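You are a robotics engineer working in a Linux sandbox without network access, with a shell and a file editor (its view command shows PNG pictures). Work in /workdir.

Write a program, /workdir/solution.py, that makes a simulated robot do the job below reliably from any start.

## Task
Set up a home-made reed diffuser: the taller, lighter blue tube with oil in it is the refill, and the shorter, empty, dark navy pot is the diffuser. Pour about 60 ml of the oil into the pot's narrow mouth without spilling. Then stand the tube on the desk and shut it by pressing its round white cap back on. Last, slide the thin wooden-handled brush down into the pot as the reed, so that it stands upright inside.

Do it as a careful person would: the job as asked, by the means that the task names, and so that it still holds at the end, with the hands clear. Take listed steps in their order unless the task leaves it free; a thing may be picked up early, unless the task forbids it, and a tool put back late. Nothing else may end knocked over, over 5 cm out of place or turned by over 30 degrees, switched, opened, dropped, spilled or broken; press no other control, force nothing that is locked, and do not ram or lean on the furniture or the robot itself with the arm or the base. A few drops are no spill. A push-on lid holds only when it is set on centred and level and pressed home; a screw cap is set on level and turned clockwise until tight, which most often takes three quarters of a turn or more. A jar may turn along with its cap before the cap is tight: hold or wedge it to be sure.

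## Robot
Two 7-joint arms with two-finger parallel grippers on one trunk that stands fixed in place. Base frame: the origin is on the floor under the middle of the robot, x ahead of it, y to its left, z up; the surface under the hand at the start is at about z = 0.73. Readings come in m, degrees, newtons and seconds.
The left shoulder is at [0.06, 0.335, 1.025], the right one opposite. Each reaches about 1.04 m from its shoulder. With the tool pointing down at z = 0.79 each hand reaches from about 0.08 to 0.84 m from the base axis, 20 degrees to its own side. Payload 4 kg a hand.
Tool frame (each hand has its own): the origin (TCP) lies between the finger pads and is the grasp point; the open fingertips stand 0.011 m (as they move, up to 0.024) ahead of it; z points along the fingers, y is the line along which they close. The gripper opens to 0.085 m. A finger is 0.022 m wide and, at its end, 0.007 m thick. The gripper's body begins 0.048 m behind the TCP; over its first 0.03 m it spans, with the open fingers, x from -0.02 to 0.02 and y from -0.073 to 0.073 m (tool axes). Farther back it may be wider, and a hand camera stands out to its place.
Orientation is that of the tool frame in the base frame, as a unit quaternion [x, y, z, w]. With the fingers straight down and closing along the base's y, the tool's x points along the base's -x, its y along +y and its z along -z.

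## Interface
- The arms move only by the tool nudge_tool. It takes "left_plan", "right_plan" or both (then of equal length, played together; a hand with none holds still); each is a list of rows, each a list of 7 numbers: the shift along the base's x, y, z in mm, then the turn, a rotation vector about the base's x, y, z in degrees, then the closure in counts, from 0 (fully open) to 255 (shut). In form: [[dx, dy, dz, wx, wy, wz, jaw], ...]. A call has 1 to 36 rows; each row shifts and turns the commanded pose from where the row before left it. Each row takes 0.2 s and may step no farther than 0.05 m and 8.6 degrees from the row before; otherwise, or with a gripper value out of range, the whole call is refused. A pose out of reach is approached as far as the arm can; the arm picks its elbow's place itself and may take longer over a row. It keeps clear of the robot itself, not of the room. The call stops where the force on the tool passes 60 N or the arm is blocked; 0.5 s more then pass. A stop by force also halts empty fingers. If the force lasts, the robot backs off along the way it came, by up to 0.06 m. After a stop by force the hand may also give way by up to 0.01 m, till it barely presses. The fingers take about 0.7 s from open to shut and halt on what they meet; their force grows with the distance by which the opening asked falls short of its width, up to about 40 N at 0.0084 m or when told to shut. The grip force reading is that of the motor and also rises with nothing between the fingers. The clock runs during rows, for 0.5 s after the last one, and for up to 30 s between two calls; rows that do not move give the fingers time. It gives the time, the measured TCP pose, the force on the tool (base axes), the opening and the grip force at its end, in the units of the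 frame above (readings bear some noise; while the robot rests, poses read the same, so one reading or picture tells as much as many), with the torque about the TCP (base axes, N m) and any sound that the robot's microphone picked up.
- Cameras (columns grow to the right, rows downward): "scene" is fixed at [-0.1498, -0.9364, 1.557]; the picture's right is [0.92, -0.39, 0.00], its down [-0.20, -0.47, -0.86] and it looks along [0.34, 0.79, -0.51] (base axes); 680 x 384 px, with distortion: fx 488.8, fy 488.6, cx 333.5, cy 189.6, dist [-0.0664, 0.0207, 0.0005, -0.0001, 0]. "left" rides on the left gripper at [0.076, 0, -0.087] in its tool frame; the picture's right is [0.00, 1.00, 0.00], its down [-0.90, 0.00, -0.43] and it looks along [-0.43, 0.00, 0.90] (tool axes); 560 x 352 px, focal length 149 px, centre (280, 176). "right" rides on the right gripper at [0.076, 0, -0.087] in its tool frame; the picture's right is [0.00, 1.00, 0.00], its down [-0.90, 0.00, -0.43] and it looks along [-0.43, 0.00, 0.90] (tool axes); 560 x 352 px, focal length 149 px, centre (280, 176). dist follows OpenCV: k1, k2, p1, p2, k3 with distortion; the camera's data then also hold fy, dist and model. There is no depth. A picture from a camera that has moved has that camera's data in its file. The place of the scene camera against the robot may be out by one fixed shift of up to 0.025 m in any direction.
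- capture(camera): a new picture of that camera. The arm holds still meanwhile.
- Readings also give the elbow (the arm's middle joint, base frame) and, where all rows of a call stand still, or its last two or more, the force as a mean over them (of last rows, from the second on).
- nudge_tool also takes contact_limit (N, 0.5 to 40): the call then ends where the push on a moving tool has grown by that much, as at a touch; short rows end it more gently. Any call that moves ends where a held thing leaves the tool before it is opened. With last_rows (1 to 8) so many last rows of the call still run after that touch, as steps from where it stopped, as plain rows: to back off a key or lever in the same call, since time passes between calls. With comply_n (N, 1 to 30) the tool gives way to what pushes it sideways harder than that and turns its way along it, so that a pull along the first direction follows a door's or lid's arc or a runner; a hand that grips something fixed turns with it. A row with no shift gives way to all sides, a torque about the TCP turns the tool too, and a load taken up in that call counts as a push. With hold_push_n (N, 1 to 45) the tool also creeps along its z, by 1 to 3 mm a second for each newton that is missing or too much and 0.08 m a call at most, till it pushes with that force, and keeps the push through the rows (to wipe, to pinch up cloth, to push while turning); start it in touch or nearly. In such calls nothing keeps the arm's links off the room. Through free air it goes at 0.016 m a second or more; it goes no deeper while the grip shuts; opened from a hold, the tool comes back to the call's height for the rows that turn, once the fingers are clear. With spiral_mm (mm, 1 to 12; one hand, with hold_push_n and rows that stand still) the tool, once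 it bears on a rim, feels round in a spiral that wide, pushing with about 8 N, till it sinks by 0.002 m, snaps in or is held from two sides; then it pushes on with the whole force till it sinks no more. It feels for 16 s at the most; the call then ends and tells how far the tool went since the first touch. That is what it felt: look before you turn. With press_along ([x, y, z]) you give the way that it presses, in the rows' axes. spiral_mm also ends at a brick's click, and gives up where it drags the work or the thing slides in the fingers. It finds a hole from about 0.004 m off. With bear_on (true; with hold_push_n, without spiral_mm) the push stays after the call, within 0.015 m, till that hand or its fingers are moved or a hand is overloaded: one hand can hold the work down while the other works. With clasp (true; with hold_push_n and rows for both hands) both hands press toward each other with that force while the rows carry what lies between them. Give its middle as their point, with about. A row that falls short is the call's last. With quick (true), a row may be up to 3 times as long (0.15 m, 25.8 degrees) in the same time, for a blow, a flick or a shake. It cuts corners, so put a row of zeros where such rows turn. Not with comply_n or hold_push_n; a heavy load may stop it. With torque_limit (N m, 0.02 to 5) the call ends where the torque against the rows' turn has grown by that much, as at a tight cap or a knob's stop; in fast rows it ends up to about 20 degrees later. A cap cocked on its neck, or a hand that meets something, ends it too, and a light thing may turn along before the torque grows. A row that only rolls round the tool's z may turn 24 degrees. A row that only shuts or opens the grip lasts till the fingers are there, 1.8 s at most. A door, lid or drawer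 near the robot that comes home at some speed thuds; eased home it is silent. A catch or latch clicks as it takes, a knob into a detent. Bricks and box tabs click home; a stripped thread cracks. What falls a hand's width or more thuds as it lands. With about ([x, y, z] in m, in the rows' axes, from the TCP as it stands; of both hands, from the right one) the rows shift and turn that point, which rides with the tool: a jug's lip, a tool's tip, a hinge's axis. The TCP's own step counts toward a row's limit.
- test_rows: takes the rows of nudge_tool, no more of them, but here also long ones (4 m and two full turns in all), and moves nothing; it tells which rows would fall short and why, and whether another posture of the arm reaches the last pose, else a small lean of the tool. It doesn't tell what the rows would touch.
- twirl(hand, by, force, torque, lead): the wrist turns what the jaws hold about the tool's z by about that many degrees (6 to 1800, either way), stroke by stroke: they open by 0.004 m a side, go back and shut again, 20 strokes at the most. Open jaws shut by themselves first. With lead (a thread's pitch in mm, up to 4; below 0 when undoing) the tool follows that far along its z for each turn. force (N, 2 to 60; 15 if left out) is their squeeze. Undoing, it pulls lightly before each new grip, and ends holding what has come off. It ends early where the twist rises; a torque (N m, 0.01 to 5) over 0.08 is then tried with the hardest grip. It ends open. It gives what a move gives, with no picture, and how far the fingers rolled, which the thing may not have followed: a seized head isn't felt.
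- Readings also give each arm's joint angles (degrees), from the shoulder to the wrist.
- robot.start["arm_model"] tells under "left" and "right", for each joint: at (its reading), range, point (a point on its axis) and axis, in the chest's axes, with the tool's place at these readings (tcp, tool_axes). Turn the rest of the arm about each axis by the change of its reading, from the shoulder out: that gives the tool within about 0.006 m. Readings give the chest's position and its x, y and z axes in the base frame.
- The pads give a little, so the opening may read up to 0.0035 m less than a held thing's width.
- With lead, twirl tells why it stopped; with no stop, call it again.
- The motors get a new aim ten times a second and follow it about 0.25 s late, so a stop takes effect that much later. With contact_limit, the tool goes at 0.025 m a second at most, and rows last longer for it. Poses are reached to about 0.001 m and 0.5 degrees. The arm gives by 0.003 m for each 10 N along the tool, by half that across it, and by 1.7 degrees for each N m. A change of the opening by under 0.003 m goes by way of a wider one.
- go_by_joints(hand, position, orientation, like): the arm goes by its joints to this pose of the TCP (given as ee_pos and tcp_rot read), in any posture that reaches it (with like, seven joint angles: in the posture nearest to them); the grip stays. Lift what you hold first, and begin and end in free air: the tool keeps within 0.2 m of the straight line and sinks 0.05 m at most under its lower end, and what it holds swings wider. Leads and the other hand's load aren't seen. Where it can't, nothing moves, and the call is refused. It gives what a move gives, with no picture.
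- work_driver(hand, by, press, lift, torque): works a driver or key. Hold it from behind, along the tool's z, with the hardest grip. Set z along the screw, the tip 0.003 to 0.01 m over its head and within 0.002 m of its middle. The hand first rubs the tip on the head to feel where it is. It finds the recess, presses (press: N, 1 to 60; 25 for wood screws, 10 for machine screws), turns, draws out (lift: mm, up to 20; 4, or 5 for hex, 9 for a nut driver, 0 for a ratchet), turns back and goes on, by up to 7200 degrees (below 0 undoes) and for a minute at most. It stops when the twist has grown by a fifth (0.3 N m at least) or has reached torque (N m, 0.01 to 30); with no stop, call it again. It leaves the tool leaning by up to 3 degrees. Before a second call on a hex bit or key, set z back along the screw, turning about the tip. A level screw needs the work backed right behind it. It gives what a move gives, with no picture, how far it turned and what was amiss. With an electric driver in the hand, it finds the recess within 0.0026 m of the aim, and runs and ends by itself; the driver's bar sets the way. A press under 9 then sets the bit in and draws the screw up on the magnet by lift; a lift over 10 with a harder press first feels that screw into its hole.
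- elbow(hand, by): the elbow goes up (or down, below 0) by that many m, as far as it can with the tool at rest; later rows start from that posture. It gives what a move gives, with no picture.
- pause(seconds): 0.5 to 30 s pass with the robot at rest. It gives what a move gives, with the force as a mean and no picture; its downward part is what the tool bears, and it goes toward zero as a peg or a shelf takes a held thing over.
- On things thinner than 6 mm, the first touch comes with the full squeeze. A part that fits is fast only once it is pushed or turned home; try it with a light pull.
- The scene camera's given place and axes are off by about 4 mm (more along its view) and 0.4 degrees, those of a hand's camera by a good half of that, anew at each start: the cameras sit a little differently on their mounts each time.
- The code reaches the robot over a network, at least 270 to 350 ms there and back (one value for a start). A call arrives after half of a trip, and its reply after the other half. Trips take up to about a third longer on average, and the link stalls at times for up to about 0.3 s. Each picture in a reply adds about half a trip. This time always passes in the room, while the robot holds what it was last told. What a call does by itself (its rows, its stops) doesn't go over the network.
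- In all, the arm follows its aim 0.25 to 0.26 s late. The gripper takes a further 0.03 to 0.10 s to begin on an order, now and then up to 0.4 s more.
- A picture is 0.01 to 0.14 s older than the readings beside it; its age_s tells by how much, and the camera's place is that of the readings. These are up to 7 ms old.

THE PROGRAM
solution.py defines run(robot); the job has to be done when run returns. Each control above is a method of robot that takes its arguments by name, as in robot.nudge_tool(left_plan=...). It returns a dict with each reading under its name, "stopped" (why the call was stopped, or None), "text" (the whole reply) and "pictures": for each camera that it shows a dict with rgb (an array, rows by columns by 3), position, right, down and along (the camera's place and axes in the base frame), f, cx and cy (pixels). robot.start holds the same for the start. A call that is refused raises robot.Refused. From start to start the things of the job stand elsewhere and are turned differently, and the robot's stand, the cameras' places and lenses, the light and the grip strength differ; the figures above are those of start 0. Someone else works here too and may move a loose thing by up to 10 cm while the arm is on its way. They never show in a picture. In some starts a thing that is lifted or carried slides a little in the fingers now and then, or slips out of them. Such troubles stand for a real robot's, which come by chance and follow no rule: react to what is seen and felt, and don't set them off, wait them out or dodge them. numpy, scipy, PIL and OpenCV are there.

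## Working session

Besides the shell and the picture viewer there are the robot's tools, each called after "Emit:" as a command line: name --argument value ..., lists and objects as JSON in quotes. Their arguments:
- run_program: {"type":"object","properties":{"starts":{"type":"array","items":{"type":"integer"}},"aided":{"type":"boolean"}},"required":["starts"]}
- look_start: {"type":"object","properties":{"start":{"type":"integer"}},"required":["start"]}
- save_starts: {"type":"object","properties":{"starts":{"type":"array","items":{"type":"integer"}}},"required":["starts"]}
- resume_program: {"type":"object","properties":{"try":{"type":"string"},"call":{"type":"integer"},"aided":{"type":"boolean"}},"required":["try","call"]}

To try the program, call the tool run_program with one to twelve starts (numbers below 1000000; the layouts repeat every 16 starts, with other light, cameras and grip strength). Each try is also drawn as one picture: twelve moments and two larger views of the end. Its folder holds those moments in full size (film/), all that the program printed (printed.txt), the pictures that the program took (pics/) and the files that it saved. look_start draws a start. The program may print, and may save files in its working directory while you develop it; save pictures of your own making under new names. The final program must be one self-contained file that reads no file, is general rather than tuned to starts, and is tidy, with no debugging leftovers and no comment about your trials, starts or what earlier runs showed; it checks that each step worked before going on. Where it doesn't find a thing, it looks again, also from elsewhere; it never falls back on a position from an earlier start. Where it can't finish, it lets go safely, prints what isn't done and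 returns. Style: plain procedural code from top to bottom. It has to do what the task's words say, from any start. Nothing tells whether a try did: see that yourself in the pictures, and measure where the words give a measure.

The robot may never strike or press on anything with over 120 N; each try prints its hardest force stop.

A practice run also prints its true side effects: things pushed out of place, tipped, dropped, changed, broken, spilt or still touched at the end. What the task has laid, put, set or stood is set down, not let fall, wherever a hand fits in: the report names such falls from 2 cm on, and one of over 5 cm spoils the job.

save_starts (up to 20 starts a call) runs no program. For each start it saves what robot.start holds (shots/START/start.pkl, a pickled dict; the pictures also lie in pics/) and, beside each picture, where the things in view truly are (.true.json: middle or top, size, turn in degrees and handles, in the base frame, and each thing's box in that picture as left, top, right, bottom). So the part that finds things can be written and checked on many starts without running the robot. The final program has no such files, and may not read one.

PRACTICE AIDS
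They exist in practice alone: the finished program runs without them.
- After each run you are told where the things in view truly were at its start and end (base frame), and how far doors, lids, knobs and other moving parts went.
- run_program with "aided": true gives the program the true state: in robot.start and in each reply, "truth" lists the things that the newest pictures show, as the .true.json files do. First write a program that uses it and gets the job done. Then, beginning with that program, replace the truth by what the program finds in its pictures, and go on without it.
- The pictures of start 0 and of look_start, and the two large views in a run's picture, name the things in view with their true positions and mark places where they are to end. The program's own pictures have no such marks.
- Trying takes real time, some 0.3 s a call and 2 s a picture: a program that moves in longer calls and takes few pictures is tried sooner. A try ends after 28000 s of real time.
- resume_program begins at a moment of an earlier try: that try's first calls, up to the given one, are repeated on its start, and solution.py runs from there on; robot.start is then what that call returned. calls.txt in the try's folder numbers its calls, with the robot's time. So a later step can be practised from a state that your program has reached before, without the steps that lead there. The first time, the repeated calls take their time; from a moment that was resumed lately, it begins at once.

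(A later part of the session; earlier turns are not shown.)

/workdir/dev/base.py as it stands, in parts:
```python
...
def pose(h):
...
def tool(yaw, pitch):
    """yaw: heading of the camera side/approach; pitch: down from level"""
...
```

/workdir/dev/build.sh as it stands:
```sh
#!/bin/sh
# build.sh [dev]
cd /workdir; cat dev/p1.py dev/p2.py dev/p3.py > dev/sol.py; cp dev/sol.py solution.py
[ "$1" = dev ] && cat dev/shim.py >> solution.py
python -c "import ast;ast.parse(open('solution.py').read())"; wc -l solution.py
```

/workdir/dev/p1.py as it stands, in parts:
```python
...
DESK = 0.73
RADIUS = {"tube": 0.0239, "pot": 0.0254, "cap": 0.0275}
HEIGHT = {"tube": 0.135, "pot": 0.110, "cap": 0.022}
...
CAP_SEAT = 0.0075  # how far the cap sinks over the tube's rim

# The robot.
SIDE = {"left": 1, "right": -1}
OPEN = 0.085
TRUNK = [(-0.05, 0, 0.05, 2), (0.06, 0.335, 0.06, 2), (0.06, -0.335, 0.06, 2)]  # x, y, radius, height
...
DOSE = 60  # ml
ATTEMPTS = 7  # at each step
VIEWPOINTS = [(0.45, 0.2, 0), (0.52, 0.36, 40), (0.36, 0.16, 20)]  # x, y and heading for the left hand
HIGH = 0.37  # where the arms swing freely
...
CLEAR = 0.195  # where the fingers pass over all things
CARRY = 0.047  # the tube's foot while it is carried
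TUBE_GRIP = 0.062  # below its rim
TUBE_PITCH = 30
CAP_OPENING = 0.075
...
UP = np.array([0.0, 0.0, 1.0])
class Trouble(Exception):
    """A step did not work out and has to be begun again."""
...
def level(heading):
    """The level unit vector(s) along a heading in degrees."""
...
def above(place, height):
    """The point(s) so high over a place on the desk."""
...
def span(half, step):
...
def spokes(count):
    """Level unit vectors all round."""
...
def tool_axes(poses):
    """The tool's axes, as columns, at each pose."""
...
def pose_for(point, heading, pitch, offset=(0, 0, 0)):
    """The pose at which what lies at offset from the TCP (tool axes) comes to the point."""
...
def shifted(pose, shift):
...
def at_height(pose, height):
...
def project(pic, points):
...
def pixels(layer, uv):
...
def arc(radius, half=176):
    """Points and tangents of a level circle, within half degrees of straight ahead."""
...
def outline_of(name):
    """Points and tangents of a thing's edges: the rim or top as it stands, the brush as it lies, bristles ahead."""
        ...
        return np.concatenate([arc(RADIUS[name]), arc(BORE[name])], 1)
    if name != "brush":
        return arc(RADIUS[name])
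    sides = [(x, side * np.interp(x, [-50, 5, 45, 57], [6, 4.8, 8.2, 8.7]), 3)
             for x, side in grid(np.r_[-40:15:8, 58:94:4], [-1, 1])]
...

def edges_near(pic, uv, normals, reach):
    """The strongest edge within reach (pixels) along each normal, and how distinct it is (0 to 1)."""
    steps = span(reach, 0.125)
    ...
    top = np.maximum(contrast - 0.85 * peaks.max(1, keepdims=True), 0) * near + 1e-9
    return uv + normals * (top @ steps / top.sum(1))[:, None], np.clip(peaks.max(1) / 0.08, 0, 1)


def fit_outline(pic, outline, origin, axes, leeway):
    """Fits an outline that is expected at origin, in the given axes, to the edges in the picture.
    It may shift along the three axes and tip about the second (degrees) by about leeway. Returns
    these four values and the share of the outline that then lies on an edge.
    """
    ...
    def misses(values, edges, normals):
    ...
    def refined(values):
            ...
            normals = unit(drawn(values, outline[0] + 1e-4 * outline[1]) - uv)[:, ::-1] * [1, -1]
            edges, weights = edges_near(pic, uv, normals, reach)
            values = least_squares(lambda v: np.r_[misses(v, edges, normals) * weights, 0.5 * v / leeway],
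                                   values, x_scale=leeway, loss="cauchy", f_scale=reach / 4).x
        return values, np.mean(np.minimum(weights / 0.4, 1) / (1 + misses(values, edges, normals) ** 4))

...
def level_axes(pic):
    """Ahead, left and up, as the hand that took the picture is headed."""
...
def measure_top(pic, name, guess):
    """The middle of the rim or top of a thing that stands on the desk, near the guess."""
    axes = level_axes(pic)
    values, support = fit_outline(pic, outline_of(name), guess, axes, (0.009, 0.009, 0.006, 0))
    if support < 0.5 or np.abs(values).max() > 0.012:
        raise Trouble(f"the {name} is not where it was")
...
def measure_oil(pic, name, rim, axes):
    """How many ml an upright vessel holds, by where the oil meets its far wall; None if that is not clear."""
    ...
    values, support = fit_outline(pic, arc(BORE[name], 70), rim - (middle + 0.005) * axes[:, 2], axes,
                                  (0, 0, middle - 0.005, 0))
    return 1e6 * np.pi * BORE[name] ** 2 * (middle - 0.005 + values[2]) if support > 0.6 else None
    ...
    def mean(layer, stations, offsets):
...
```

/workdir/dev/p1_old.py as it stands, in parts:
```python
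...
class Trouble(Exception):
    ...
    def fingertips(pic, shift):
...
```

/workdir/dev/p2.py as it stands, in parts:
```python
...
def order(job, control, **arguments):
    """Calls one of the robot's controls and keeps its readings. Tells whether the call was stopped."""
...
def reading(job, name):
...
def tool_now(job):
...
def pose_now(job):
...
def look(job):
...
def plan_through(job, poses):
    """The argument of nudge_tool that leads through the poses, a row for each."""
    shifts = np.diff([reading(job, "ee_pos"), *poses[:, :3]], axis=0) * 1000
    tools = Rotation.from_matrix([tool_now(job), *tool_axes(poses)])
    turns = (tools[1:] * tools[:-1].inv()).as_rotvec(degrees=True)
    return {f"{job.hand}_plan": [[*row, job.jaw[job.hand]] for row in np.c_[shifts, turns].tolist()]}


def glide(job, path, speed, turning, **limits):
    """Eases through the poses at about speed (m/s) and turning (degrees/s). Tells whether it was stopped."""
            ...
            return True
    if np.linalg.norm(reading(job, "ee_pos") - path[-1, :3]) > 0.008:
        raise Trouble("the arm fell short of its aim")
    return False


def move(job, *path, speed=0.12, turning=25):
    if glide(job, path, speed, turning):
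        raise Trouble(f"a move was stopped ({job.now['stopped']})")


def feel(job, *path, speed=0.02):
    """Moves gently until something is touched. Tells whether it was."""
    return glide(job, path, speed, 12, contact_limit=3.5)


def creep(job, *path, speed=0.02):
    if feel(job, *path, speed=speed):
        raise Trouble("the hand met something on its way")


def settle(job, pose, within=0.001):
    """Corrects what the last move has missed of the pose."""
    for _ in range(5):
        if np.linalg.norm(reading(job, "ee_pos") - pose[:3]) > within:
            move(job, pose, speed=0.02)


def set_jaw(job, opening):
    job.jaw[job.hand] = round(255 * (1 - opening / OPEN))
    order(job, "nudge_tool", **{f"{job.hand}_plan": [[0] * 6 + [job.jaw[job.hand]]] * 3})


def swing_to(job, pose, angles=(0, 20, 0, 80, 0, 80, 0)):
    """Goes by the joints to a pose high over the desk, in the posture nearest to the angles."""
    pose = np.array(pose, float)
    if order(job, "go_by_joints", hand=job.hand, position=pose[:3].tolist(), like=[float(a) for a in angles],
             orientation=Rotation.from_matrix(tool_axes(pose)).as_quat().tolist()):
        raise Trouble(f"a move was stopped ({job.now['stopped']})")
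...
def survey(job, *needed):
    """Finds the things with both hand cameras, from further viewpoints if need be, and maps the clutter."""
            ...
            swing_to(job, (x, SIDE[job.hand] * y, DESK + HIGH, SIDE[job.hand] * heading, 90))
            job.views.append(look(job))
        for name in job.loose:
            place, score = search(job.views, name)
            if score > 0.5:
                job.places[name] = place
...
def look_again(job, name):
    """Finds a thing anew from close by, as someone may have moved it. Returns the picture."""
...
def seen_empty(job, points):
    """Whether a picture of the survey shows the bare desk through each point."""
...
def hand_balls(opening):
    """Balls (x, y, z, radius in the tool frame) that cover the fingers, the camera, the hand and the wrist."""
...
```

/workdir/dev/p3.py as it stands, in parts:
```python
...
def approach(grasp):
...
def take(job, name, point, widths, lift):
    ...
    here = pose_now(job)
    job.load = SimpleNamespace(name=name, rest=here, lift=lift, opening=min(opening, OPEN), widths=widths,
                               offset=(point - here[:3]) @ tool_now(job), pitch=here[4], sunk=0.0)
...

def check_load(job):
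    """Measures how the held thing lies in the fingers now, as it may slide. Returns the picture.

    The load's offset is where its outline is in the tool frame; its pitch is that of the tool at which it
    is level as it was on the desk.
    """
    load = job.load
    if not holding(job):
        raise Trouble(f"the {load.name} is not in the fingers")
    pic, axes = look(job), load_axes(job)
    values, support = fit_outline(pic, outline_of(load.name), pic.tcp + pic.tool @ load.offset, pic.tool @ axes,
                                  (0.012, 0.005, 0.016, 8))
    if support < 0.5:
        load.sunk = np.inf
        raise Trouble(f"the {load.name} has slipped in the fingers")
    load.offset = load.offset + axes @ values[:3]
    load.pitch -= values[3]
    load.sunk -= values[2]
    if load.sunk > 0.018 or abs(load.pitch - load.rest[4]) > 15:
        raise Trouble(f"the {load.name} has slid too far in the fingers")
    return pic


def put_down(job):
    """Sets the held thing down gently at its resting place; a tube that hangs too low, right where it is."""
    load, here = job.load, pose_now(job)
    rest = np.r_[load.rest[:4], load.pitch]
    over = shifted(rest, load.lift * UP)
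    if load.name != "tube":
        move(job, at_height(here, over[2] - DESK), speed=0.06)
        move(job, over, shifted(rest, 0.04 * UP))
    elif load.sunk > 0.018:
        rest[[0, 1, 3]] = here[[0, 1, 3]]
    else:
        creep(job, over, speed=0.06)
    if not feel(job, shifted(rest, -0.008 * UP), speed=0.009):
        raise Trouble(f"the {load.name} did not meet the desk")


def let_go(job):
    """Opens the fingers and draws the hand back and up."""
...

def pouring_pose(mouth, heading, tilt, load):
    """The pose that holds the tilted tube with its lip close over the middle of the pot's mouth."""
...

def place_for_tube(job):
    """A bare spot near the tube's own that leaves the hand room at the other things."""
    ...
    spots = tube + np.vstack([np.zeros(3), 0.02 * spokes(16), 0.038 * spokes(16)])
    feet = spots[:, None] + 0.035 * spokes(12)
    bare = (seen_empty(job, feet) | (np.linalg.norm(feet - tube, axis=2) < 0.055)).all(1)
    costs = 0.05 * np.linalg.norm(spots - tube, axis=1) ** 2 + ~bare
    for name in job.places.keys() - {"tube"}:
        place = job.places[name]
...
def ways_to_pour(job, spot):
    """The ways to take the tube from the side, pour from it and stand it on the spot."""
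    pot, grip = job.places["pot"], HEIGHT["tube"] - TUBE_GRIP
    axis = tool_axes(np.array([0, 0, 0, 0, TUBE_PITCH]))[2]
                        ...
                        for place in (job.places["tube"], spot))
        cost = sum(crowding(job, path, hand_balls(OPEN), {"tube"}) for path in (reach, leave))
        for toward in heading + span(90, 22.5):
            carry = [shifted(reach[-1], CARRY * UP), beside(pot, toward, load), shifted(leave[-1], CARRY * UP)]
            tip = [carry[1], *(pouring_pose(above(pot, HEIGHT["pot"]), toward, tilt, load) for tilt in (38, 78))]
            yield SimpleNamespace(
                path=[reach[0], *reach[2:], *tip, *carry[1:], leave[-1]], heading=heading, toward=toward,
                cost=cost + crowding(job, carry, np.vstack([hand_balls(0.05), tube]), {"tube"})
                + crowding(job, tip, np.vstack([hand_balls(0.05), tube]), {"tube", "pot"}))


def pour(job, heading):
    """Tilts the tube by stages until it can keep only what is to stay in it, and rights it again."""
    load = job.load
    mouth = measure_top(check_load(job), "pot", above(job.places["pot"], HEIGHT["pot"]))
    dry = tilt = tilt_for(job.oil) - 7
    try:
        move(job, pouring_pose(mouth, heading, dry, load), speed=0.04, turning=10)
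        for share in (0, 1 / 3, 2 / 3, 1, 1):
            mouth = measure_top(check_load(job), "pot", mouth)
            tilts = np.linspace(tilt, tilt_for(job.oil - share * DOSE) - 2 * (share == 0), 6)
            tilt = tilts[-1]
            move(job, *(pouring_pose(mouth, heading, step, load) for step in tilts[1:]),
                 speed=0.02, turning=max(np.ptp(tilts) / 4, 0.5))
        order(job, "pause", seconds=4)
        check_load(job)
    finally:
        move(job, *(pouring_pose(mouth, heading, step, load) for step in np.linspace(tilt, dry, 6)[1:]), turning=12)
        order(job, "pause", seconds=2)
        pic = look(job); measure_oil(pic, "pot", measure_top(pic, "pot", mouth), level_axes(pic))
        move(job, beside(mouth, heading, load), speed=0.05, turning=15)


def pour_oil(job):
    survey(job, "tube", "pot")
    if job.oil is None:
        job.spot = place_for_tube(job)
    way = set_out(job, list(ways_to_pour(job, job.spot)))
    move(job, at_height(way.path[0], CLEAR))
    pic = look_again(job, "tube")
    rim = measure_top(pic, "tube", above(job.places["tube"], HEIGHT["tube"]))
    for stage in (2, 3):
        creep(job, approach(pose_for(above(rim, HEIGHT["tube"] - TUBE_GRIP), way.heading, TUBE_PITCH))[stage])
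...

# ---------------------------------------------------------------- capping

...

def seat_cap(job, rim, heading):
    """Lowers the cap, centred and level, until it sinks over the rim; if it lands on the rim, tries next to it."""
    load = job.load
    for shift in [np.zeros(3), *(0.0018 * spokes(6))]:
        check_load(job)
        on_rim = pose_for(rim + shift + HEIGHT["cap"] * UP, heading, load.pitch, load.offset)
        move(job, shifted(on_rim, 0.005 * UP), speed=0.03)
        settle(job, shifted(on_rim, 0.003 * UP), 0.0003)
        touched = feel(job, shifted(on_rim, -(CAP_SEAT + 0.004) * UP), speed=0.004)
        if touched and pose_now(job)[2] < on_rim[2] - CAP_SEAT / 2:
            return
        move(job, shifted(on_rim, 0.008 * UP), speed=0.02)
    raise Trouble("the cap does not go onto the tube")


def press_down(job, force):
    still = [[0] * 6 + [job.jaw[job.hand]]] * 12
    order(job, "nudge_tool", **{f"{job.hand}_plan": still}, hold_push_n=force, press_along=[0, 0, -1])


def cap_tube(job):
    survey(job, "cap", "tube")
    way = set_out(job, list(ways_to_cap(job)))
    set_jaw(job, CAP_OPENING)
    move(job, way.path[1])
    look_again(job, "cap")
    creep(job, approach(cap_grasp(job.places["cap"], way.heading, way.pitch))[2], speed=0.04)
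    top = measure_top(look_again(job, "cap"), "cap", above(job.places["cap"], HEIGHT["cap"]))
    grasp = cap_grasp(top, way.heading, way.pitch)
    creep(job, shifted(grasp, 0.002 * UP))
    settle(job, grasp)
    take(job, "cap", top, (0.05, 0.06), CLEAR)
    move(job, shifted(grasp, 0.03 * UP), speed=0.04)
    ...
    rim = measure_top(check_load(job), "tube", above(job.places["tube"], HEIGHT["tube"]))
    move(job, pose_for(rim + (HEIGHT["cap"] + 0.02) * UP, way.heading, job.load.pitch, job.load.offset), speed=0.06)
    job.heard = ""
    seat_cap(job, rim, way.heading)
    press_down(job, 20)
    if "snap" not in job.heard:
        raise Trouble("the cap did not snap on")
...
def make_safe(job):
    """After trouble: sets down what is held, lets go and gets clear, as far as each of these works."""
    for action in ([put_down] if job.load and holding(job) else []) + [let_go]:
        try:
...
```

View /workdir/dev/v.png

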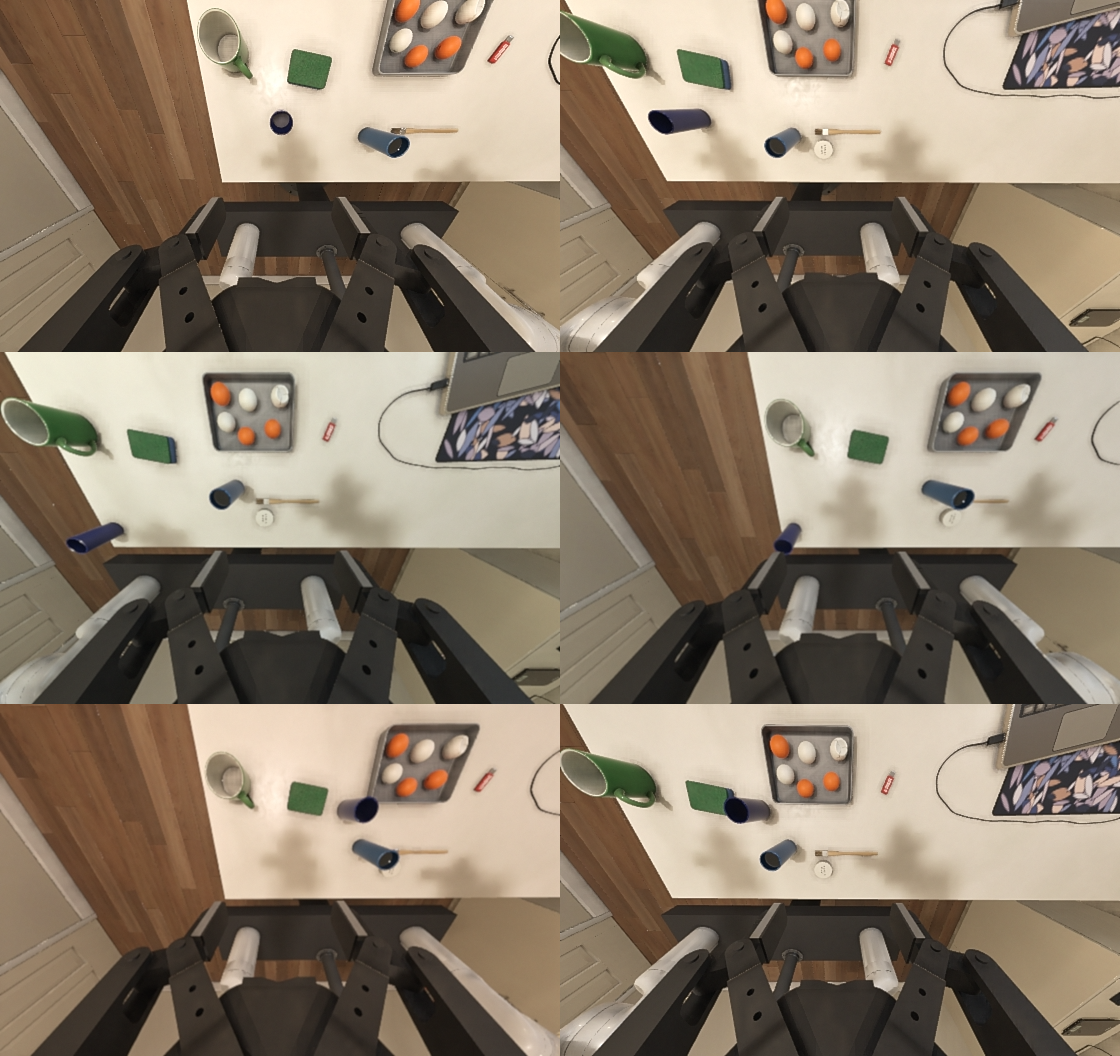

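```bash
cd /workdir; python - <<'E'
def rep(s,a,b):
    assert s.count(a)==1,(s.count(a),a); return s.replace(a,b)
def between(s,a,b,new):
    i=s.index(a);j=s.index(b,i);return s[:i]+new+s[j:]
open('dev/ed.py','w').write('''def rep(s,a,b):
    assert s.count(a)==1,(s.count(a),a); return s.replace(a,b)
def between(s,a,b,new):
    i=s.index(a);j=s.index(b,i);return s[:i]+new+s[j:]
''')
s=open('dev/p1.py').read()
s=rep(s,'VIEWPOINTS = [(0.45, 0.2, 0), (0.52, 0.36, 40), (0.36, 0.16, 20)]  # x, y and heading for the left hand','VIEWPOINTS = [(0.36, 0.17, 0), (0.54, 0.3, 0), (0.33, 0.42, 30), (0.52, 0.16, 30)]  # x, y, heading of the left hand')
s=rep(s,'''    if name != "brush":
        return arc(RADIUS[name])
''','''    if name != "brush":
        return arc(RADIUS[name], 120 if name == "pot" else 176)
''')
s=rep(s,'and how distinct it is (0 to 1)','and its contrast')
s=rep(s,'[:, None], np.clip(peaks.max(1) / 0.08, 0, 1)','[:, None], peaks.max(1)')
s=rep(s,'def fit_outline(pic, outline, origin, axes, leeway):','def fit_outline(pic, outline, origin, axes, leeway, contrast):')
s=rep(s,'that then lies on an edge.','that then lies on edges of the given contrast.')
s=rep(s,'''            edges, weights = edges_near(pic, uv, normals, reach)
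''','''            edges, strengths = edges_near(pic, uv, normals, reach)
            weights = np.minimum(strengths / contrast, 1)
''')
s=rep(s,'np.mean(np.minimum(weights / 0.4, 1) / (1 + misses(values, edges, normals) ** 4))','np.mean(weights / (1 + (misses(values, edges, normals) / 0.8) ** 4))')
s=rep(s,'(0.009, 0.009, 0.006, 0))\n    if support < 0.5 or np.abs(values).max() > 0.012:','(0.011, 0.011, 0.006, 0), CONTRAST[name])\n    if support < 0.6 or np.abs(values).max() > 0.014:')
s=rep(s,'(0, 0, middle - 0.005, 0))','(0, 0, middle - 0.005, 0), CONTRAST["oil"])')
s=rep(s,'\n# The robot.\n','''
# The least contrast of their edges in a picture, the desk being 1.
CONTRAST = {"tube": 0.08, "pot": 0.15, "cap": 0.04, "brush": 0.08, "oil": 0.04}

# The robot.
''')
open('dev/p1.py','w').write(s)

s=open('dev/p2.py').read()
s=rep(s,'''    """The argument of nudge_tool that leads through the poses, a row for each."""
''','''    """The argument of nudge_tool that leads through the poses, a row for each.

    A turn within the play of the joints is left out, as it would only shake the tool.
    """
''')
s=rep(s,'''.as_rotvec(degrees=True)
    return {''','''.as_rotvec(degrees=True)
    turns *= np.linalg.norm(turns, axis=1).sum() > 0.6
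    return {''')
s=between(s,'    if np.linalg.norm(reading(job, "ee_pos") - path[-1, :3]) > 0.008:','def set_jaw','''    return False


def shortfall(job, pose):
    return pose[:3] - reading(job, "ee_pos")


def move(job, *path, speed=0.12, turning=25, **limits):
    """Follows the poses, and makes sure of the last."""
    for poses in (path, path[-1:]):
        if glide(job, poses, speed, turning, **limits):
            raise Trouble("the hand was stopped on its way")
        if np.linalg.norm(shortfall(job, path[-1])) < 0.006:
            return
    raise Trouble("the arm fell short of its aim")


def creep(job, *path, speed=0.02, force=3.5):
    """Moves among the things, slowly enough to stop at a touch."""
    move(job, *path, speed=speed, turning=12, contact_limit=force)


def feel(job, pose, speed):
    """Moves toward the pose until something is touched. Tells whether it was."""
    return glide(job, [pose], speed, 12, contact_limit=3.5)


def settle(job, pose, within=0.001):
    """Corrects what the last move has missed of the pose."""
    for _ in range(5):
        if np.linalg.norm(shortfall(job, pose)) > within:
            move(job, shifted(pose_now(job), 0.6 * shortfall(job, pose)), speed=0.02)


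''')
s=rep(s,'''            job.views.append(look(job))
''','''            job.views.append(look(job))
        if len(job.views) < 4:
            continue
''')
open('dev/p2.py','w').write(s)

s=open('dev/p3.py').read()
s=between(s,'def check_load','def let_go','''def check_load(job):
    """Measures how the held thing lies in the fingers now, as it may slide. Returns the picture.

    The load's offset is where its outline is in the tool frame; its pitch is that of the tool at which it
    is level as it was on the desk.
    """
    load = job.load
    if not holding(job):
        raise Trouble(f"the {load.name} is not in the fingers")
    pic, axes, fits = look(job), load_axes(job), []
    for drop in (0, 0.034) if load.name == "tube" else (0,):
        origin = pic.tcp + pic.tool @ (load.offset - drop * axes[:, 2])
        values, support = fit_outline(pic, outline_of(load.name), origin, pic.tool @ axes, (0.012, 0.005, 0.018, 8),
                                      CONTRAST[load.name])
        fits.append((values - [0, 0, drop, 0], support))
    values, support = max(fits, key=lambda fit: fit[1])
    if support < 0.6:
        raise Trouble(f"the {load.name} has slipped in the fingers")
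    load.offset = load.offset + axes @ values[:3]
    load.pitch -= values[3]
    load.sunk -= values[2]
    if abs(load.sunk) > 0.02 or abs(load.pitch - load.rest[4]) > 15:
        raise Trouble(f"the {load.name} has slid too far in the fingers")
    return pic


def load_place(job):
    return reading(job, "ee_pos") + tool_now(job) @ job.load.offset


def put_down(job):
    """Sets the held thing down gently at its resting place; a tube that has slid down to the desk, right there."""
    load, here = job.load, pose_now(job)
    if load.name == "tube" and load_place(job)[2] < DESK + HEIGHT["tube"] + 0.007:
        rest = pose_for(load_place(job), here[3], load.pitch, load.offset)
        move(job, shifted(here, 0.004 * UP), shifted(rest, 0.006 * UP), speed=0.02, turning=8)
    else:
        rest = pose_for(load.place, load.rest[3], load.pitch, load.offset)
        over = shifted(rest, load.lift * UP)
        move(job, at_height(here, max(here[2], over[2]) - DESK), speed=0.06)
        move(job, over, shifted(rest, 0.025 * UP), speed=0.08)
    if not feel(job, shifted(rest, -0.015 * UP), 0.009):
        raise Trouble(f"the {load.name} did not meet the desk")


''')
s=rep(s,'job.load = SimpleNamespace(name=name, rest=here, lift=lift,','job.load = SimpleNamespace(name=name, place=point, rest=here, lift=lift,')
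s=between(s,'def pouring_pose','def place_for_tube','''def pouring_pose(mouth, heading, tilt, load, back=0.004):
    """The pose that holds the tilted tube with its lip low over the pot, so far back from the mouth's middle."""
    angle, ahead = np.radians(tilt), level(heading)
    height = max(0.009 + 0.022 / max(np.tan(angle), 0.7), CARRY + HEIGHT["tube"] * np.cos(angle) - HEIGHT["pot"])
    rim = mouth + height * UP - back * ahead - RADIUS["tube"] * (np.cos(angle) * ahead - np.sin(angle) * UP)
    return pose_for(rim, heading, load.pitch + tilt, load.offset)


def carrying_pose(place, heading, load):
    return pose_for(above(place, CARRY + HEIGHT["tube"]), heading, load.pitch, load.offset)


def beside(pot, heading):
    """Where the tube is tilted and righted."""
    return above(pot, 0) - 0.1 * level(heading)


''')
s=between(s,'        for toward in heading + span(90, 22.5):','# ---------------------------------------------------------------- capping','''        for toward in heading + span(90, 22.5):
            carry = [carrying_pose(place, turn, load) for place, turn
                     in ((job.places["tube"], heading), (beside(pot, toward), toward), (spot, heading))]
            tip = [carry[1], *(pouring_pose(above(pot, HEIGHT["pot"]), toward, tilt, load) for tilt in (38, 78))]
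            yield SimpleNamespace(
                path=[reach[0], *reach[2:], *tip, *carry[1:], leave[-1]], heading=heading, toward=toward,
                cost=cost + crowding(job, carry, loaded, {"tube"}) + crowding(job, tip, loaded, {"tube", "pot"})
                + 2 * (1 - bare_share(job, beside(pot, toward))))


def carry_tube(job, place, heading):
    """Carries the tube upright in short legs; after each, sees that it is still held and the pot has stayed."""
    start, end = np.r_[load_place(job)[:2], pose_now(job)[3]], np.r_[place[:2], heading]
    end[2] = start[2] + (heading - start[2] + 180) % 360 - 180
    for station in np.linspace(start, end, int(np.linalg.norm((end - start)[:2]) / 0.08) + 2):
        creep(job, carrying_pose(station, station[2], job.load), speed=0.03, force=1.1)
        pic = check_load(job)
        mouth = project(pic, above(job.places["pot"], HEIGHT["pot"] - 0.01) + 0.6 * RADIUS["pot"] * spokes(12))
        lip = project(pic, load_place(job) + RADIUS["tube"] * level_axes(pic)[:, 0])
        in_view = np.all((mouth > 0) & (mouth < [2 * pic.centre[0], lip[1]]))
        if in_view and pixels(pic.dark, mouth).mean() < 0.4:
            raise Trouble("the pot is not where it was")


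def oil_in_tube(job, pic):
    return measure_oil(pic, "tube", load_place(job), pic.tool @ load_axes(job))


def tip_out(job, heading):
    """Tilts the tube by stages until it can hold only what it is to keep, and rights it again.

    Returns how many ml have gone over by now, as far as the levels in the pot and in the tube show it.
    """
    load, mouth = job.load, above(job.places["pot"], HEIGHT["pot"])
    dry = tilt_for(job.oil) - 8
    tilts = [dry]
    try:
        move(job, pouring_pose(mouth, heading, 25, load, 0.052), speed=0.04, turning=10)
        mouth = measure_top(check_load(job), "pot", mouth)
        move(job, pouring_pose(mouth, heading, dry, load), speed=0.03, turning=8)
        for share in (1 / 3, 2 / 3, 0.95, 1):
            mouth = measure_top(check_load(job), "pot", mouth)
            stage = np.linspace(tilts[-1], tilt_for(job.oil + share * (job.keep - job.oil)), 6)
            tilts.extend(stage[1:])
            move(job, *(pouring_pose(mouth, heading, tilt, load) for tilt in stage[1:]),
                 speed=0.02, turning=max(np.ptp(stage) / 5, 0.8))
        order(job, "pause", seconds=4)
    finally:
        if len(tilts) > 1:
            move(job, *(pouring_pose(mouth, heading, tilt, load) for tilt in tilts[::-1]), turning=12)
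            order(job, "pause", seconds=2)
            move(job, pouring_pose(mouth, heading, dry - 3, load, 0.026), speed=0.03)
            pic = look(job)
        move(job, carrying_pose(beside(mouth, heading), heading, load), speed=0.04, turning=12)
    in_pot = measure_oil(pic, "pot", measure_top(pic, "pot", mouth), level_axes(pic))
    in_tube = oil_in_tube(job, check_load(job))
    return [amount for amount in (in_pot, in_tube and job.oil - in_tube) if amount is not None]


def pour_oil(job):
    survey(job, "tube", "pot")
    if job.oil is None:
        job.spot = place_for_tube(job)
    way = set_out(job, list(ways_to_pour(job, job.spot)))
    move(job, at_height(way.path[0], CLEAR))
    look_again(job, "tube")
    rim = above(job.places["tube"], HEIGHT["tube"])
    for stage in (2, 3):
        creep(job, approach(tube_grasp(rim, way.heading))[stage])
        rim = measure_top(look(job), "tube", rim)
    settle(job, tube_grasp(rim, way.heading))
    pic = take(job, "tube", rim, (0.042, 0.052), CARRY)
    job.load.place = np.r_[job.spot[:2], rim[2]]
    if job.oil is None:
        job.oil = oil_in_tube(job, pic)
        if job.oil is None:
            raise Trouble("the oil in the tube could not be made out")
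        job.keep = job.oil - DOSE
    if not job.poured:
        carry_tube(job, beside(job.places["pot"], way.toward), way.toward)
    while not job.poured:
        missing = DOSE - max(tip_out(job, way.toward), default=DOSE)
        job.poured = missing < 5
        if job.keep < job.oil - DOSE - 15 and not job.poured:
            raise Trouble("too little oil has come out")
        job.keep -= min(missing, 10)
    carry_tube(job, job.spot, way.heading)
    put_down(job)
    let_go(job)


''')
s=rep(s,'''def place_for_tube(job):''','''def tube_grasp(place, heading):
    return pose_for(above(place, HEIGHT["tube"] - TUBE_GRIP), heading, TUBE_PITCH)


def bare_share(job, spots):
    """How much of the ground round each spot is bare desk once the tube is lifted."""
    feet = spots[..., None, :] + 0.035 * spokes(12)
    return (seen_empty(job, feet) | (np.linalg.norm(feet[..., :2] - job.places["tube"], axis=-1) < 0.05)).mean(-1)


def place_for_tube(job):''')
s=between(s,'    feet = spots[:, None] + 0.035','    for name in job.places.keys() - {"tube"}','''    costs = 0.05 * np.linalg.norm(spots - tube, axis=1) ** 2 + (bare_share(job, spots) < 1)
''')
s=between(s,'    pot, grip = job.places["pot"]','        cost = sum(crowding(job, path, hand_balls(OPEN)','''    pot, axis = job.places["pot"], tool_axes(np.array([0, 0, 0, 0, TUBE_PITCH]))[2]
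    load = SimpleNamespace(offset=TUBE_GRIP * axis, pitch=TUBE_PITCH)
    loaded = np.vstack([hand_balls(0.05), [(*((TUBE_GRIP - depth) * axis), RADIUS["tube"])
                                           for depth in np.linspace(0, HEIGHT["tube"] - 0.02, 5)]])
    for heading in span(135, 15):
        reach, leave = approach(tube_grasp(job.places["tube"], heading)), approach(tube_grasp(spot, heading))
''')
s=between(s,'def seat_cap','def cap_tube','''def seat_cap(job, rim, heading):
    """Lowers the cap, centred and level, until it sinks over the rim; if it lands on the rim, tries next to it."""
    load = job.load
    for shift in [np.zeros(3), np.zeros(3), *(0.0018 * spokes(6))]:
        move(job, pose_for(rim + shift + (HEIGHT["cap"] + 0.014) * UP, heading, load.pitch, load.offset), speed=0.05)
        check_load(job)
        on_rim = pose_for(rim + shift + HEIGHT["cap"] * UP, heading, load.pitch, load.offset)
        move(job, shifted(on_rim, 0.009 * UP), speed=0.02)
        for height in (0.0055, 0.0025):
            move(job, shifted(pose_now(job), shortfall(job, on_rim) * [0.7, 0.7, 1] + height * UP), speed=0.02)
        below = shifted(pose_now(job), shortfall(job, on_rim) - (CAP_SEAT + 0.006) * UP)
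        if feel(job, below, 0.004) and shortfall(job, on_rim)[2] > CAP_SEAT / 2:
            return
        move(job, shifted(pose_now(job), 0.012 * UP), speed=0.02)
    raise Trouble("the cap does not go onto the tube")


def press_cap(job, rim, heading):
    """Lets go of the seated cap and presses on its middle with the shut fingertips."""
    job.load = None
    set_jaw(job, CAP_OPENING)
    top = pose_for(rim + (HEIGHT["cap"] - CAP_SEAT) * UP, heading, 90, (0, 0, 0.024))
    move(job, shifted(pose_now(job), 0.025 * UP), shifted(top, 0.014 * UP), speed=0.04)
    set_jaw(job, 0)
    if not feel(job, shifted(top, -0.01 * UP), 0.006):
        raise Trouble("the cap is not on the tube")
    order(job, "nudge_tool", **{f"{job.hand}_plan": [[0] * 6 + [job.jaw[job.hand]]] * 12}, hold_push_n=30)
    move(job, shifted(top, 0.025 * UP), speed=0.03)
    set_jaw(job, CAP_OPENING)


''')
s=between(s,'    move(job, pose_for(rim + (HEIGHT["cap"] + 0.02) * UP','    if "snap" not in','''    job.heard = ""
    seat_cap(job, rim, way.heading)
    press_cap(job, rim, way.heading)
''')
s=rep(s,'for action in ([put_down] if job.load and holding(job) else []) + [let_go]:','for action in ([check_load, put_down] if job.load and holding(job) else []) + [let_go]:')
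s=rep(s,'(0.05, 0.06), CLEAR)','(0.05, 0.06), CLEAR - 0.025)')
open('dev/p3.py','w').write(s)
E
dev/build.sh dev; cat > dev/lg.sh <<'E'
#!/bin/sh
# lg.sh run [from-pattern] [n]
grep -A${3:-2000} -m1 -- "${2:-.}" /workdir/runs/$1/log.txt | grep -v " pic [0-9]*$" | sed 's/ q \[[^]]*\]//; s/ cpu [0-9.]*//; s/  */ /g; s/stopped in //; s/(.* hand): the force.*//' | cut -c1-150
E
chmod +x dev/lg.sh
```

```text
1046 solution.py
```

Emit:
run_program --starts '[2,0,5,19]' --aided true

```text
start 2: the program ran to its end; ended at 436 s after 190 calls; force stops 0; side effects: none; picture: runs/014_start2/film.png
truly, at the start (base frame, m): ball tube middle [0.437, -0.057, 0.797], turned -86.0 degrees; brush pot middle [0.485, 0.196, 0.785], turned -75.0 degrees; dusting brush middle [0.45, -0.222, 0.734], turned -180.0 degrees; brush pot top [0.485, 0.196, 0.736], turned -75.0 degrees; ball tube cap middle [0.4, -0.15, 0.741], turned 180.0 degrees; table tennis ball middle [0.62, -0.115, 0.754], turned -15.0 degrees; table tennis ball middle [0.635, -0.18, 0.754], turned 179.0 degrees; sponge middle [0.595, 0.13, 0.746]
truly, at the end (base frame, m): ball tube middle [0.434, -0.056, 0.797], turned -83.0 degrees; brush pot middle [0.485, 0.196, 0.785], turned -75.0 degrees; dusting brush middle [0.45, -0.222, 0.734], turned -180.0 degrees; brush pot top [0.485, 0.196, 0.736], turned -75.0 degrees; ball tube cap middle [0.4, -0.15, 0.741], turned 180.0 degrees; table tennis ball middle [0.62, -0.115, 0.754], turned -15.0 degrees; table tennis ball middle [0.648, -0.07, 0.754], turned -112.0 degrees; table tennis ball middle [0.635, -0.18, 0.754], turned 179.0 degrees; ball tray middle [0.66, -0.13, 0.746], turned 180.0 degrees
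While pouring the oil and standing the tube on the desk, the hand was stopped on its way.
While pouring the oil and standing the tube on the desk, the hand was stopped on its way.
While pouring the oil and standing the tube on the desk, the hand was stopped on its way.
While pouring the oil and standing the tube on the desk, the hand was stopped on its way.
While pouring the oil and standing the tube on the desk, the hand was stopped on its way.
While pouring the oil and standing the tube on the desk, the hand was stopped on its way.
While pouring the oil and standing the tube on the desk, the hand was stopped on its way.
Not done: pouring the oil and standing the tube on the desk; capping the tube; standing the brush in the pot

start 0: the program ran to its end; ended at 488 s after 206 calls; force stops 0; side effects: none; picture: runs/014_start0/film.png
truly, at the start (base frame, m): ball tube middle [0.44, -0.068, 0.797], turned 120.0 degrees; brush pot middle [0.303, 0.355, 0.785], turned -98.0 degrees; dusting brush middle [0.4, -0.222, 0.734], turned -180.0 degrees; brush pot top [0.303, 0.355, 0.736], turned -98.0 degrees; ball tube cap middle [0.35, -0.15, 0.741], turned 180.0 degrees; table tennis ball middle [0.57, -0.115, 0.754], turned -15.0 degrees; table tennis ball middle [0.585, -0.18, 0.754], turned 179.0 degrees; table tennis ball middle [0.598, -0.07, 0.754], turned -112.0 degrees; ball tray middle [0.61, -0.13, 0.746], turned 180.0 degrees; table tennis ball middle [0.64, -0.125, 0.754], turned 82.0 degrees; cracked ball middle [0.646, -0.197, 0.751], turned -83.0 degrees; table tennis ball middle [0.65, -0.065, 0.754], turned 151.0 degrees; usb stick middle [0.586, -0.325, 0.734], turned -110.0 degrees; plastic tub middle [0.817, 0.012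, 0.956], turned 180.0 degrees; mug middle [0.57, 0.3, 0.777], turned -140.0 degrees
truly, at the end (base frame, m): ball tube middle [0.443, -0.069, 0.797], turned 120.0 degrees; brush pot middle [0.303, 0.355, 0.785], turned -98.0 degrees; dusting brush middle [0.4, -0.222, 0.734], turned -180.0 degrees; brush pot top [0.303, 0.355, 0.736], turned -98.0 degrees; ball tube cap middle [0.35, -0.15, 0.741], turned 180.0 degrees; table tennis ball middle [0.57, -0.115, 0.754], turned -15.0 degrees; table tennis ball middle [0.598, -0.07, 0.754], turned -112.0 degrees; table tennis ball middle [0.585, -0.18, 0.754], turned 179.0 degrees; ball tray middle [0.61, -0.13, 0.746], turned 180.0 degrees; table tennis ball middle [0.64, -0.125, 0.754], turned 82.0 degrees; table tennis ball middle [0.65, -0.065, 0.754], turned 151.0 degrees; cracked ball middle [0.646, -0.197, 0.751], turned -83.0 degrees; sponge middle [0.545, 0.13, 0.746]
truly, parts that move: top pedestal drawer slides from 0 (shut) to 455 (open) mm: 0 at the start, 0 to 0 on the way, 0 at the end
While pouring the oil and standing the tube on the desk, the hand was stopped on its way.
While pouring the oil and standing the tube on the desk, the hand was stopped on its way.
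While pouring the oil and standing the tube on the desk, the hand was stopped on its way.
While pouring the oil and standing the tube on the desk, the hand was stopped on its way.
While pouring the oil and standing the tube on the desk, the hand was stopped on its way.
While pouring the oil and standing the tube on the desk, the hand was stopped on its way.
While pouring the oil and standing the tube on the desk, the hand was stopped on its way.
Not done: pouring the oil and standing the tube on the desk; capping the tube; standing the brush in the pot

start 5: the program ran to its end; ended at 448 s after 193 calls; force stops 0; side effects: none; picture: runs/014_start5/film.png
truly, at the start (base frame, m): ball tube middle [0.417, -0.045, 0.797], turned -155.0 degrees; brush pot middle [0.52, 0.017, 0.785], turned 85.0 degrees; dusting brush middle [0.4, -0.222, 0.734], turned -180.0 degrees; brush pot top [0.52, 0.017, 0.736], turned 85.0 degrees; ball tube cap middle [0.35, -0.15, 0.741], turned 180.0 degrees; sponge middle [0.545, 0.13, 0.746]; table tennis ball middle [0.585, -0.18, 0.754], turned 179.0 degrees; table tennis ball middle [0.57, -0.115, 0.754], turned -15.0 degrees; table tennis ball middle [0.598, -0.07, 0.754], turned -112.0 degrees; plastic tub middle [0.817, 0.012, 0.956], turned -180.0 degrees; cracked ball middle [0.646, -0.197, 0.751], turned -83.0 degrees; ball tray middle [0.61, -0.13, 0.746], turned -180.0 degrees; usb stick middle [0.586, -0.325, 0.734], turned -110.0 degrees; table tennis ball middle [0.64, -0.125, 0.754], turned 82.0 degrees; mug middle [0.57, 0.3, 0.777], turned -140.0 degrees; table tennis ball middle [0.65, -0.065, 0.754], turned 151.0 degrees
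truly, at the end (base frame, m): ball tube middle [0.414, -0.039, 0.797], turned -154.0 degrees; brush pot middle [0.52, 0.017, 0.785], turned 85.0 degrees; dusting brush middle [0.4, -0.222, 0.734], turned -180.0 degrees; brush pot top [0.52, 0.017, 0.736], turned 85.0 degrees; ball tube cap middle [0.35, -0.15, 0.741], turned 180.0 degrees; table tennis ball middle [0.57, -0.115, 0.754], turned -15.0 degrees; table tennis ball middle [0.598, -0.07, 0.754], turned -112.0 degrees; table tennis ball middle [0.585, -0.18, 0.754], turned 179.0 degrees; ball tray middle [0.61, -0.13, 0.746], turned -180.0 degrees; table tennis ball middle [0.64, -0.125, 0.754], turned 82.0 degrees; table tennis ball middle [0.65, -0.065, 0.754], turned 151.0 degrees; sponge middle [0.545, 0.13, 0.746]
While pouring the oil and standing the tube on the desk, the hand was stopped on its way.
While pouring the oil and standing the tube on the desk, the hand was stopped on its way.
While pouring the oil and standing the tube on the desk, the hand was stopped on its way.
While pouring the oil and standing the tube on the desk, the hand was stopped on its way.
While pouring the oil and standing the tube on the desk, the hand was stopped on its way.
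While pouring the oil and standing the tube on the desk, the hand was stopped on its way.
While pouring the oil and standing the tube on the desk, the hand was stopped on its way.
Not done: pouring the oil and standing the tube on the desk; capping the tube; standing the brush in the pot

start 19: the program ran to its end; ended at 469 s after 208 calls; force stops 0; side effects: none; picture: runs/014_start19/film.png
truly, at the start (base frame, m): ball tube middle [0.485, -0.064, 0.797], turned -47.0 degrees; brush pot middle [0.393, 0.196, 0.785], turned 116.0 degrees; dusting brush middle [0.4, -0.222, 0.734], turned -180.0 degrees; brush pot top [0.393, 0.196, 0.736], turned 116.0 degrees; ball tube cap middle [0.35, -0.15, 0.741], turned 180.0 degrees; table tennis ball middle [0.57, -0.115, 0.754], turned -15.0 degrees; table tennis ball middle [0.585, -0.18, 0.754], turned 179.0 degrees; table tennis ball middle [0.598, -0.07, 0.754], turned -112.0 degrees; table tennis ball middle [0.64, -0.125, 0.754], turned 82.0 degrees; ball tray middle [0.61, -0.13, 0.746], turned 180.0 degrees; cracked ball middle [0.646, -0.197, 0.751], turned -83.0 degrees
truly, at the end (base frame, m): ball tube middle [0.492, -0.071, 0.797], turned -50.0 degrees; brush pot middle [0.393, 0.196, 0.785], turned 116.0 degrees; dusting brush middle [0.4, -0.222, 0.734], turned -180.0 degrees; brush pot top [0.393, 0.196, 0.736], turned 116.0 degrees; table tennis ball middle [0.57, -0.115, 0.754], turned -15.0 degrees; table tennis ball middle [0.598, -0.07, 0.754], turned -112.0 degrees; ball tube cap middle [0.35, -0.15, 0.741], turned 180.0 degrees; table tennis ball middle [0.585, -0.18, 0.754], turned 179.0 degrees; table tennis ball middle [0.65, -0.065, 0.754], turned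 151.0 degrees; table tennis ball middle [0.64, -0.125, 0.754], turned 82.0 degrees; ball tray middle [0.61, -0.13, 0.746], turned 180.0 degrees; plastic tub middle [0.817, 0.012, 0.956], turned 180.0 degrees; sponge middle [0.545, 0.13, 0.746]; cracked ball middle [0.646, -0.197, 0.751], turned -83.0 degrees
truly, parts that move: top pedestal drawer slides from 0 (shut) to 455 (open) mm: 0 at the start, 0 to 0 on the way, 0 at the end
While pouring the oil and standing the tube on the desk, the hand was stopped on its way.
While pouring the oil and standing the tube on the desk, the hand was stopped on its way.
While pouring the oil and standing the tube on the desk, the hand was stopped on its way.
While pouring the oil and standing the tube on the desk, the hand was stopped on its way.
While pouring the oil and standing the tube on the desk, the hand was stopped on its way.
While pouring the oil and standing the tube on the desk, the hand was stopped on its way.
While pouring the oil and standing the tube on the desk, the hand was stopped on its way.
Not done: pouring the oil and standing the tube on the desk; capping the tube; standing the brush in the pot
```

```bash
cd /workdir; dev/lg.sh 014_start19 . 34; cat > dev/e8.py <<'E'
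def run(robot):
    job = SimpleNamespace(robot=robot, now=robot.start, hand="right", heard="", jaw={"left": 0, "right": 0})
    job.hand = 'left'; swing_to(job, (0.4, 0.58, 1.1, 0, 90)); job.hand = 'right'; swing_to(job, (0.48, -0.15, 1.0, 70, 30), [-40, 45, -80, 100, 0, 45, 70])
    for f in (1.6, 1.1, 0.8, 0.5):
        for y, h in ((-0.05, 85), (-0.15, 70)):
            print(f, glide(job, [np.array((0.48, y, 1.0, h, 30))], 0.03, 12, contact_limit=f), pose_now(job).round(3), job.now['time_s'])
    for k in range(8):
        t = np.array([0.42 + 0.01*k, -0.1 + 0.013*(k % 3), 0.95, 15*k, 90])
        move(job, shifted(t, [-0.05, -0.03, 0.04]))
        move(job, shifted(t, 0.014*UP), speed=0.05); o = []
        move(job, shifted(t, 0.009 * UP), speed=0.02); o.append(shortfall(job, t)[:2])
        for height in (0.0055, 0.0025):
            move(job, shifted(pose_now(job), shortfall(job, t) * [0.7, 0.7, 1] + height * UP), speed=0.02); o.append(shortfall(job, t)[:2])
        move(job, shifted(pose_now(job), shortfall(job, t) * [0.2, 0.2, 1] - 0.001 * UP), speed=0.005); o.append(shortfall(job, t)[:2])
        print(*(np.array(o)*1000).round(1))
E
cat dev/sol.py dev/e8.py > solution.py
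```

```text
 c1 t10 go_by l [ 359.8 169.9 1100.1 -0.1 89.9] w85.2 F [0.0, -0.3, 0.6] 
 c3 t20 go_by r [ 360.2 -169.9 1100.2 0.1 90. ] w85.2 F [0.2, 0.0, 0.6] 
 c5 t23 go_by l [ 540. 300.3 1099.8 0.1 90.1] w85.2 F [-0.2, 0.5, -0.6] 
 c7 t26 go_by r [ 539.9 -300.5 1099.8 -0.3 90.3] w85.2 F [-0.4, -0.6, 0.6] 
 search tube [486. -63.] [] 0.98 TRUE [0.485, -0.064, 0.797] tilt 0
 search pot [398. 193.5] [] 0.92 TRUE [0.393, 0.196, 0.785] tilt 0
 search cap [ 350. -150.] [] 0.97 TRUE [0.35, -0.15, 0.741] tilt 0
 search brush [ 402. -222.] [89.6] 0.92 TRUE [0.4, -0.222, 0.734] tilt 89
 WAY 2.00 (room 0.79) left [ 97.8 32. 35.6 87.3 46.7 65.1 -103.2] {'heading': 15.0, 'toward': 82.5}
 WAY 2.14 (room 1.03) left [ 97.8 32. 35.6 87.3 46.7 65.1 -103.2] {'heading': 15.0, 'toward': 60.0}
 c9 t34 go_by r [ 399.9 -580.3 1100.1 -0.1 90.1] w85.2 F [0.1, -0.1, 0.6] 
 c10 t40 go_by l [ 440. -75.3 1100. 15.1 29.9] w85.2 F [-0.1, -0.3, 0.5] 
 test_rows every row is in reach
 c12 t43 nudge l [440.2 -74.6 925. 15. 29.9] w85.2 F [-0.1, -0.4, -0.4] 
 search tube [483. -66.] [] 0.78 TRUE [0.485, -0.064, 0.797] tilt 0
 c14 t49 nudge l [437.7 -78.7 830.3 15.1 29.9] w85.2 F [-0.4, -0.2, -0.1] 
 fit0 pic6 [ 3.9 -0.1 -3.6 0. ] sup 0.85
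 top tube [486.8 -65.1 861.4] TRUE [0.485, -0.064, 0.797] tilt 0
 c16 t54 nudge l [485.9 -66.4 803.6 15.1 29.9] w85.2 F [-0.3, 0.2, 0.3] 
 fit1 pic7 [ 0.2 -0.1 0.7 0. ] sup 0.93
 top tube [487. -65.2 862.1] TRUE [0.485, -0.064, 0.797] tilt 0
 c18 t56 nudge l [486.4 -65. 802.4 15.1 30.1] w85.2 F [0.3, 0.4, 0.4] 
 c19 t58 nudge l [486.4 -64.8 802.5 15. 30. ] w48.0 F [-0.24, 0.01, 0.37] 
 fit2 pic8 [ 0. -0.9 0. 0.1] sup 0.95
 fit3 pic8 [-4.4 -0.2 18.2 4.1] sup 0.39
 load tube [ 51.9 1.3 -29.3] pitch 29.9 sunk -0.0 tilt 0.1 at [487.3 -66. 862.1] TRUE [0.485, -0.065, 0.798] tilt 0
 fit4 pic8 [-0. -0. 50.2 0. ] sup 0.98
```

Emit:
run_program --starts '[2]' --aided true

```text
start 2: the program ran to its end; ended at 137 s after 58 calls; force stops 0; side effects: none; picture: runs/015_start2/film.png
truly, at the start (base frame, m): ball tube middle [0.437, -0.057, 0.797], turned -86.0 degrees; brush pot middle [0.485, 0.196, 0.785], turned -75.0 degrees; dusting brush middle [0.45, -0.222, 0.734], turned -180.0 degrees; brush pot top [0.485, 0.196, 0.736], turned -75.0 degrees; ball tube cap middle [0.4, -0.15, 0.741], turned 180.0 degrees; table tennis ball middle [0.62, -0.115, 0.754], turned -15.0 degrees; table tennis ball middle [0.635, -0.18, 0.754], turned 179.0 degrees; sponge middle [0.595, 0.13, 0.746]
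truly, at the end (base frame, m): ball tube middle [0.437, -0.057, 0.797], turned -86.0 degrees; brush pot middle [0.485, 0.196, 0.785], turned -75.0 degrees; dusting brush middle [0.45, -0.222, 0.734], turned -180.0 degrees; brush pot top [0.485, 0.196, 0.736], turned -75.0 degrees; ball tube cap middle [0.4, -0.15, 0.741], turned 180.0 degrees; table tennis ball middle [0.62, -0.115, 0.754], turned -15.0 degrees; table tennis ball middle [0.648, -0.07, 0.754], turned -112.0 degrees; table tennis ball middle [0.635, -0.18, 0.754], turned 179.0 degrees; ball tray middle [0.66, -0.13, 0.746], turned 180.0 degrees; table tennis ball middle [0.69, -0.125, 0.754], turned 82.0 degrees; table tennis ball middle [0.7, -0.065, 0.754], turned 151.0 degrees; cracked ball middle [0.696, -0.197, 0.751], turned -83.0 degrees; sponge middle [0.595, 0.13, 0.746]; usb stick middle [0.636, -0.325, 0.734], turned -110.0 degrees; plastic tub middle [0.867, 0.012, 0.956], turned 180.0 degrees; wooden riser middle [0.867, 0.012, 0.809], turned 180.0 degrees
1.6 False [ 4.8000e-01 -5.0000e-02  1.0000e+00  8.4995e+01  2.9690e+01] 16.9
1.6 False [ 0.48  -0.15   1.    70.373 30.068] 22.4
1.1 False [ 4.8000e-01 -5.0000e-02  9.9900e-01  8.4881e+01  3.0301e+01] 27.8
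1.1 False [ 0.48  -0.15   1.001 70.273 29.815] 33.2
0.8 False [ 4.8000e-01 -5.1000e-02  1.0000e+00  8.4882e+01  2.9939e+01] 38.6
0.8 False [ 0.48  -0.15   1.    69.779 29.634] 44.0
0.5 False [ 4.8000e-01 -4.9000e-02  1.0000e+00  8.5064e+01  3.0230e+01] 49.4
0.5 False [ 0.48  -0.151  1.    70.326 30.125] 54.9
[ 0.7 -0.2] [-0.7  0.5] [-0.1 -1.6] [ 0.6 -0.3]
[-0.2 -0. ] [0.3 0.4] [0.1 0.6] [0.2 0.2]
[0.1 0.6] [ 0.3 -0.5] [ 0.1 -0.6] [ 0.4 -0. ]
[0.1 0.4] [ 0.5 -0.5] [-0.4 -0.6] [-1.3  0.2]
[0.4 1.7] [ 0.1 -0.6] [-0.1  1.4] [-0.  -0.1]
[0.1 0.9] [-0.9  0.1] [0.3 0.6] [ 0.4 -0.5]
[0.2 0.9] [-0.4 -0.1] [-0.1 -0.7] [ 0.4 -0.1]
[-0.8 -0. ] [-0.2  0.2] [-0.2 -0.4] [ 0.4 -1. ]
```

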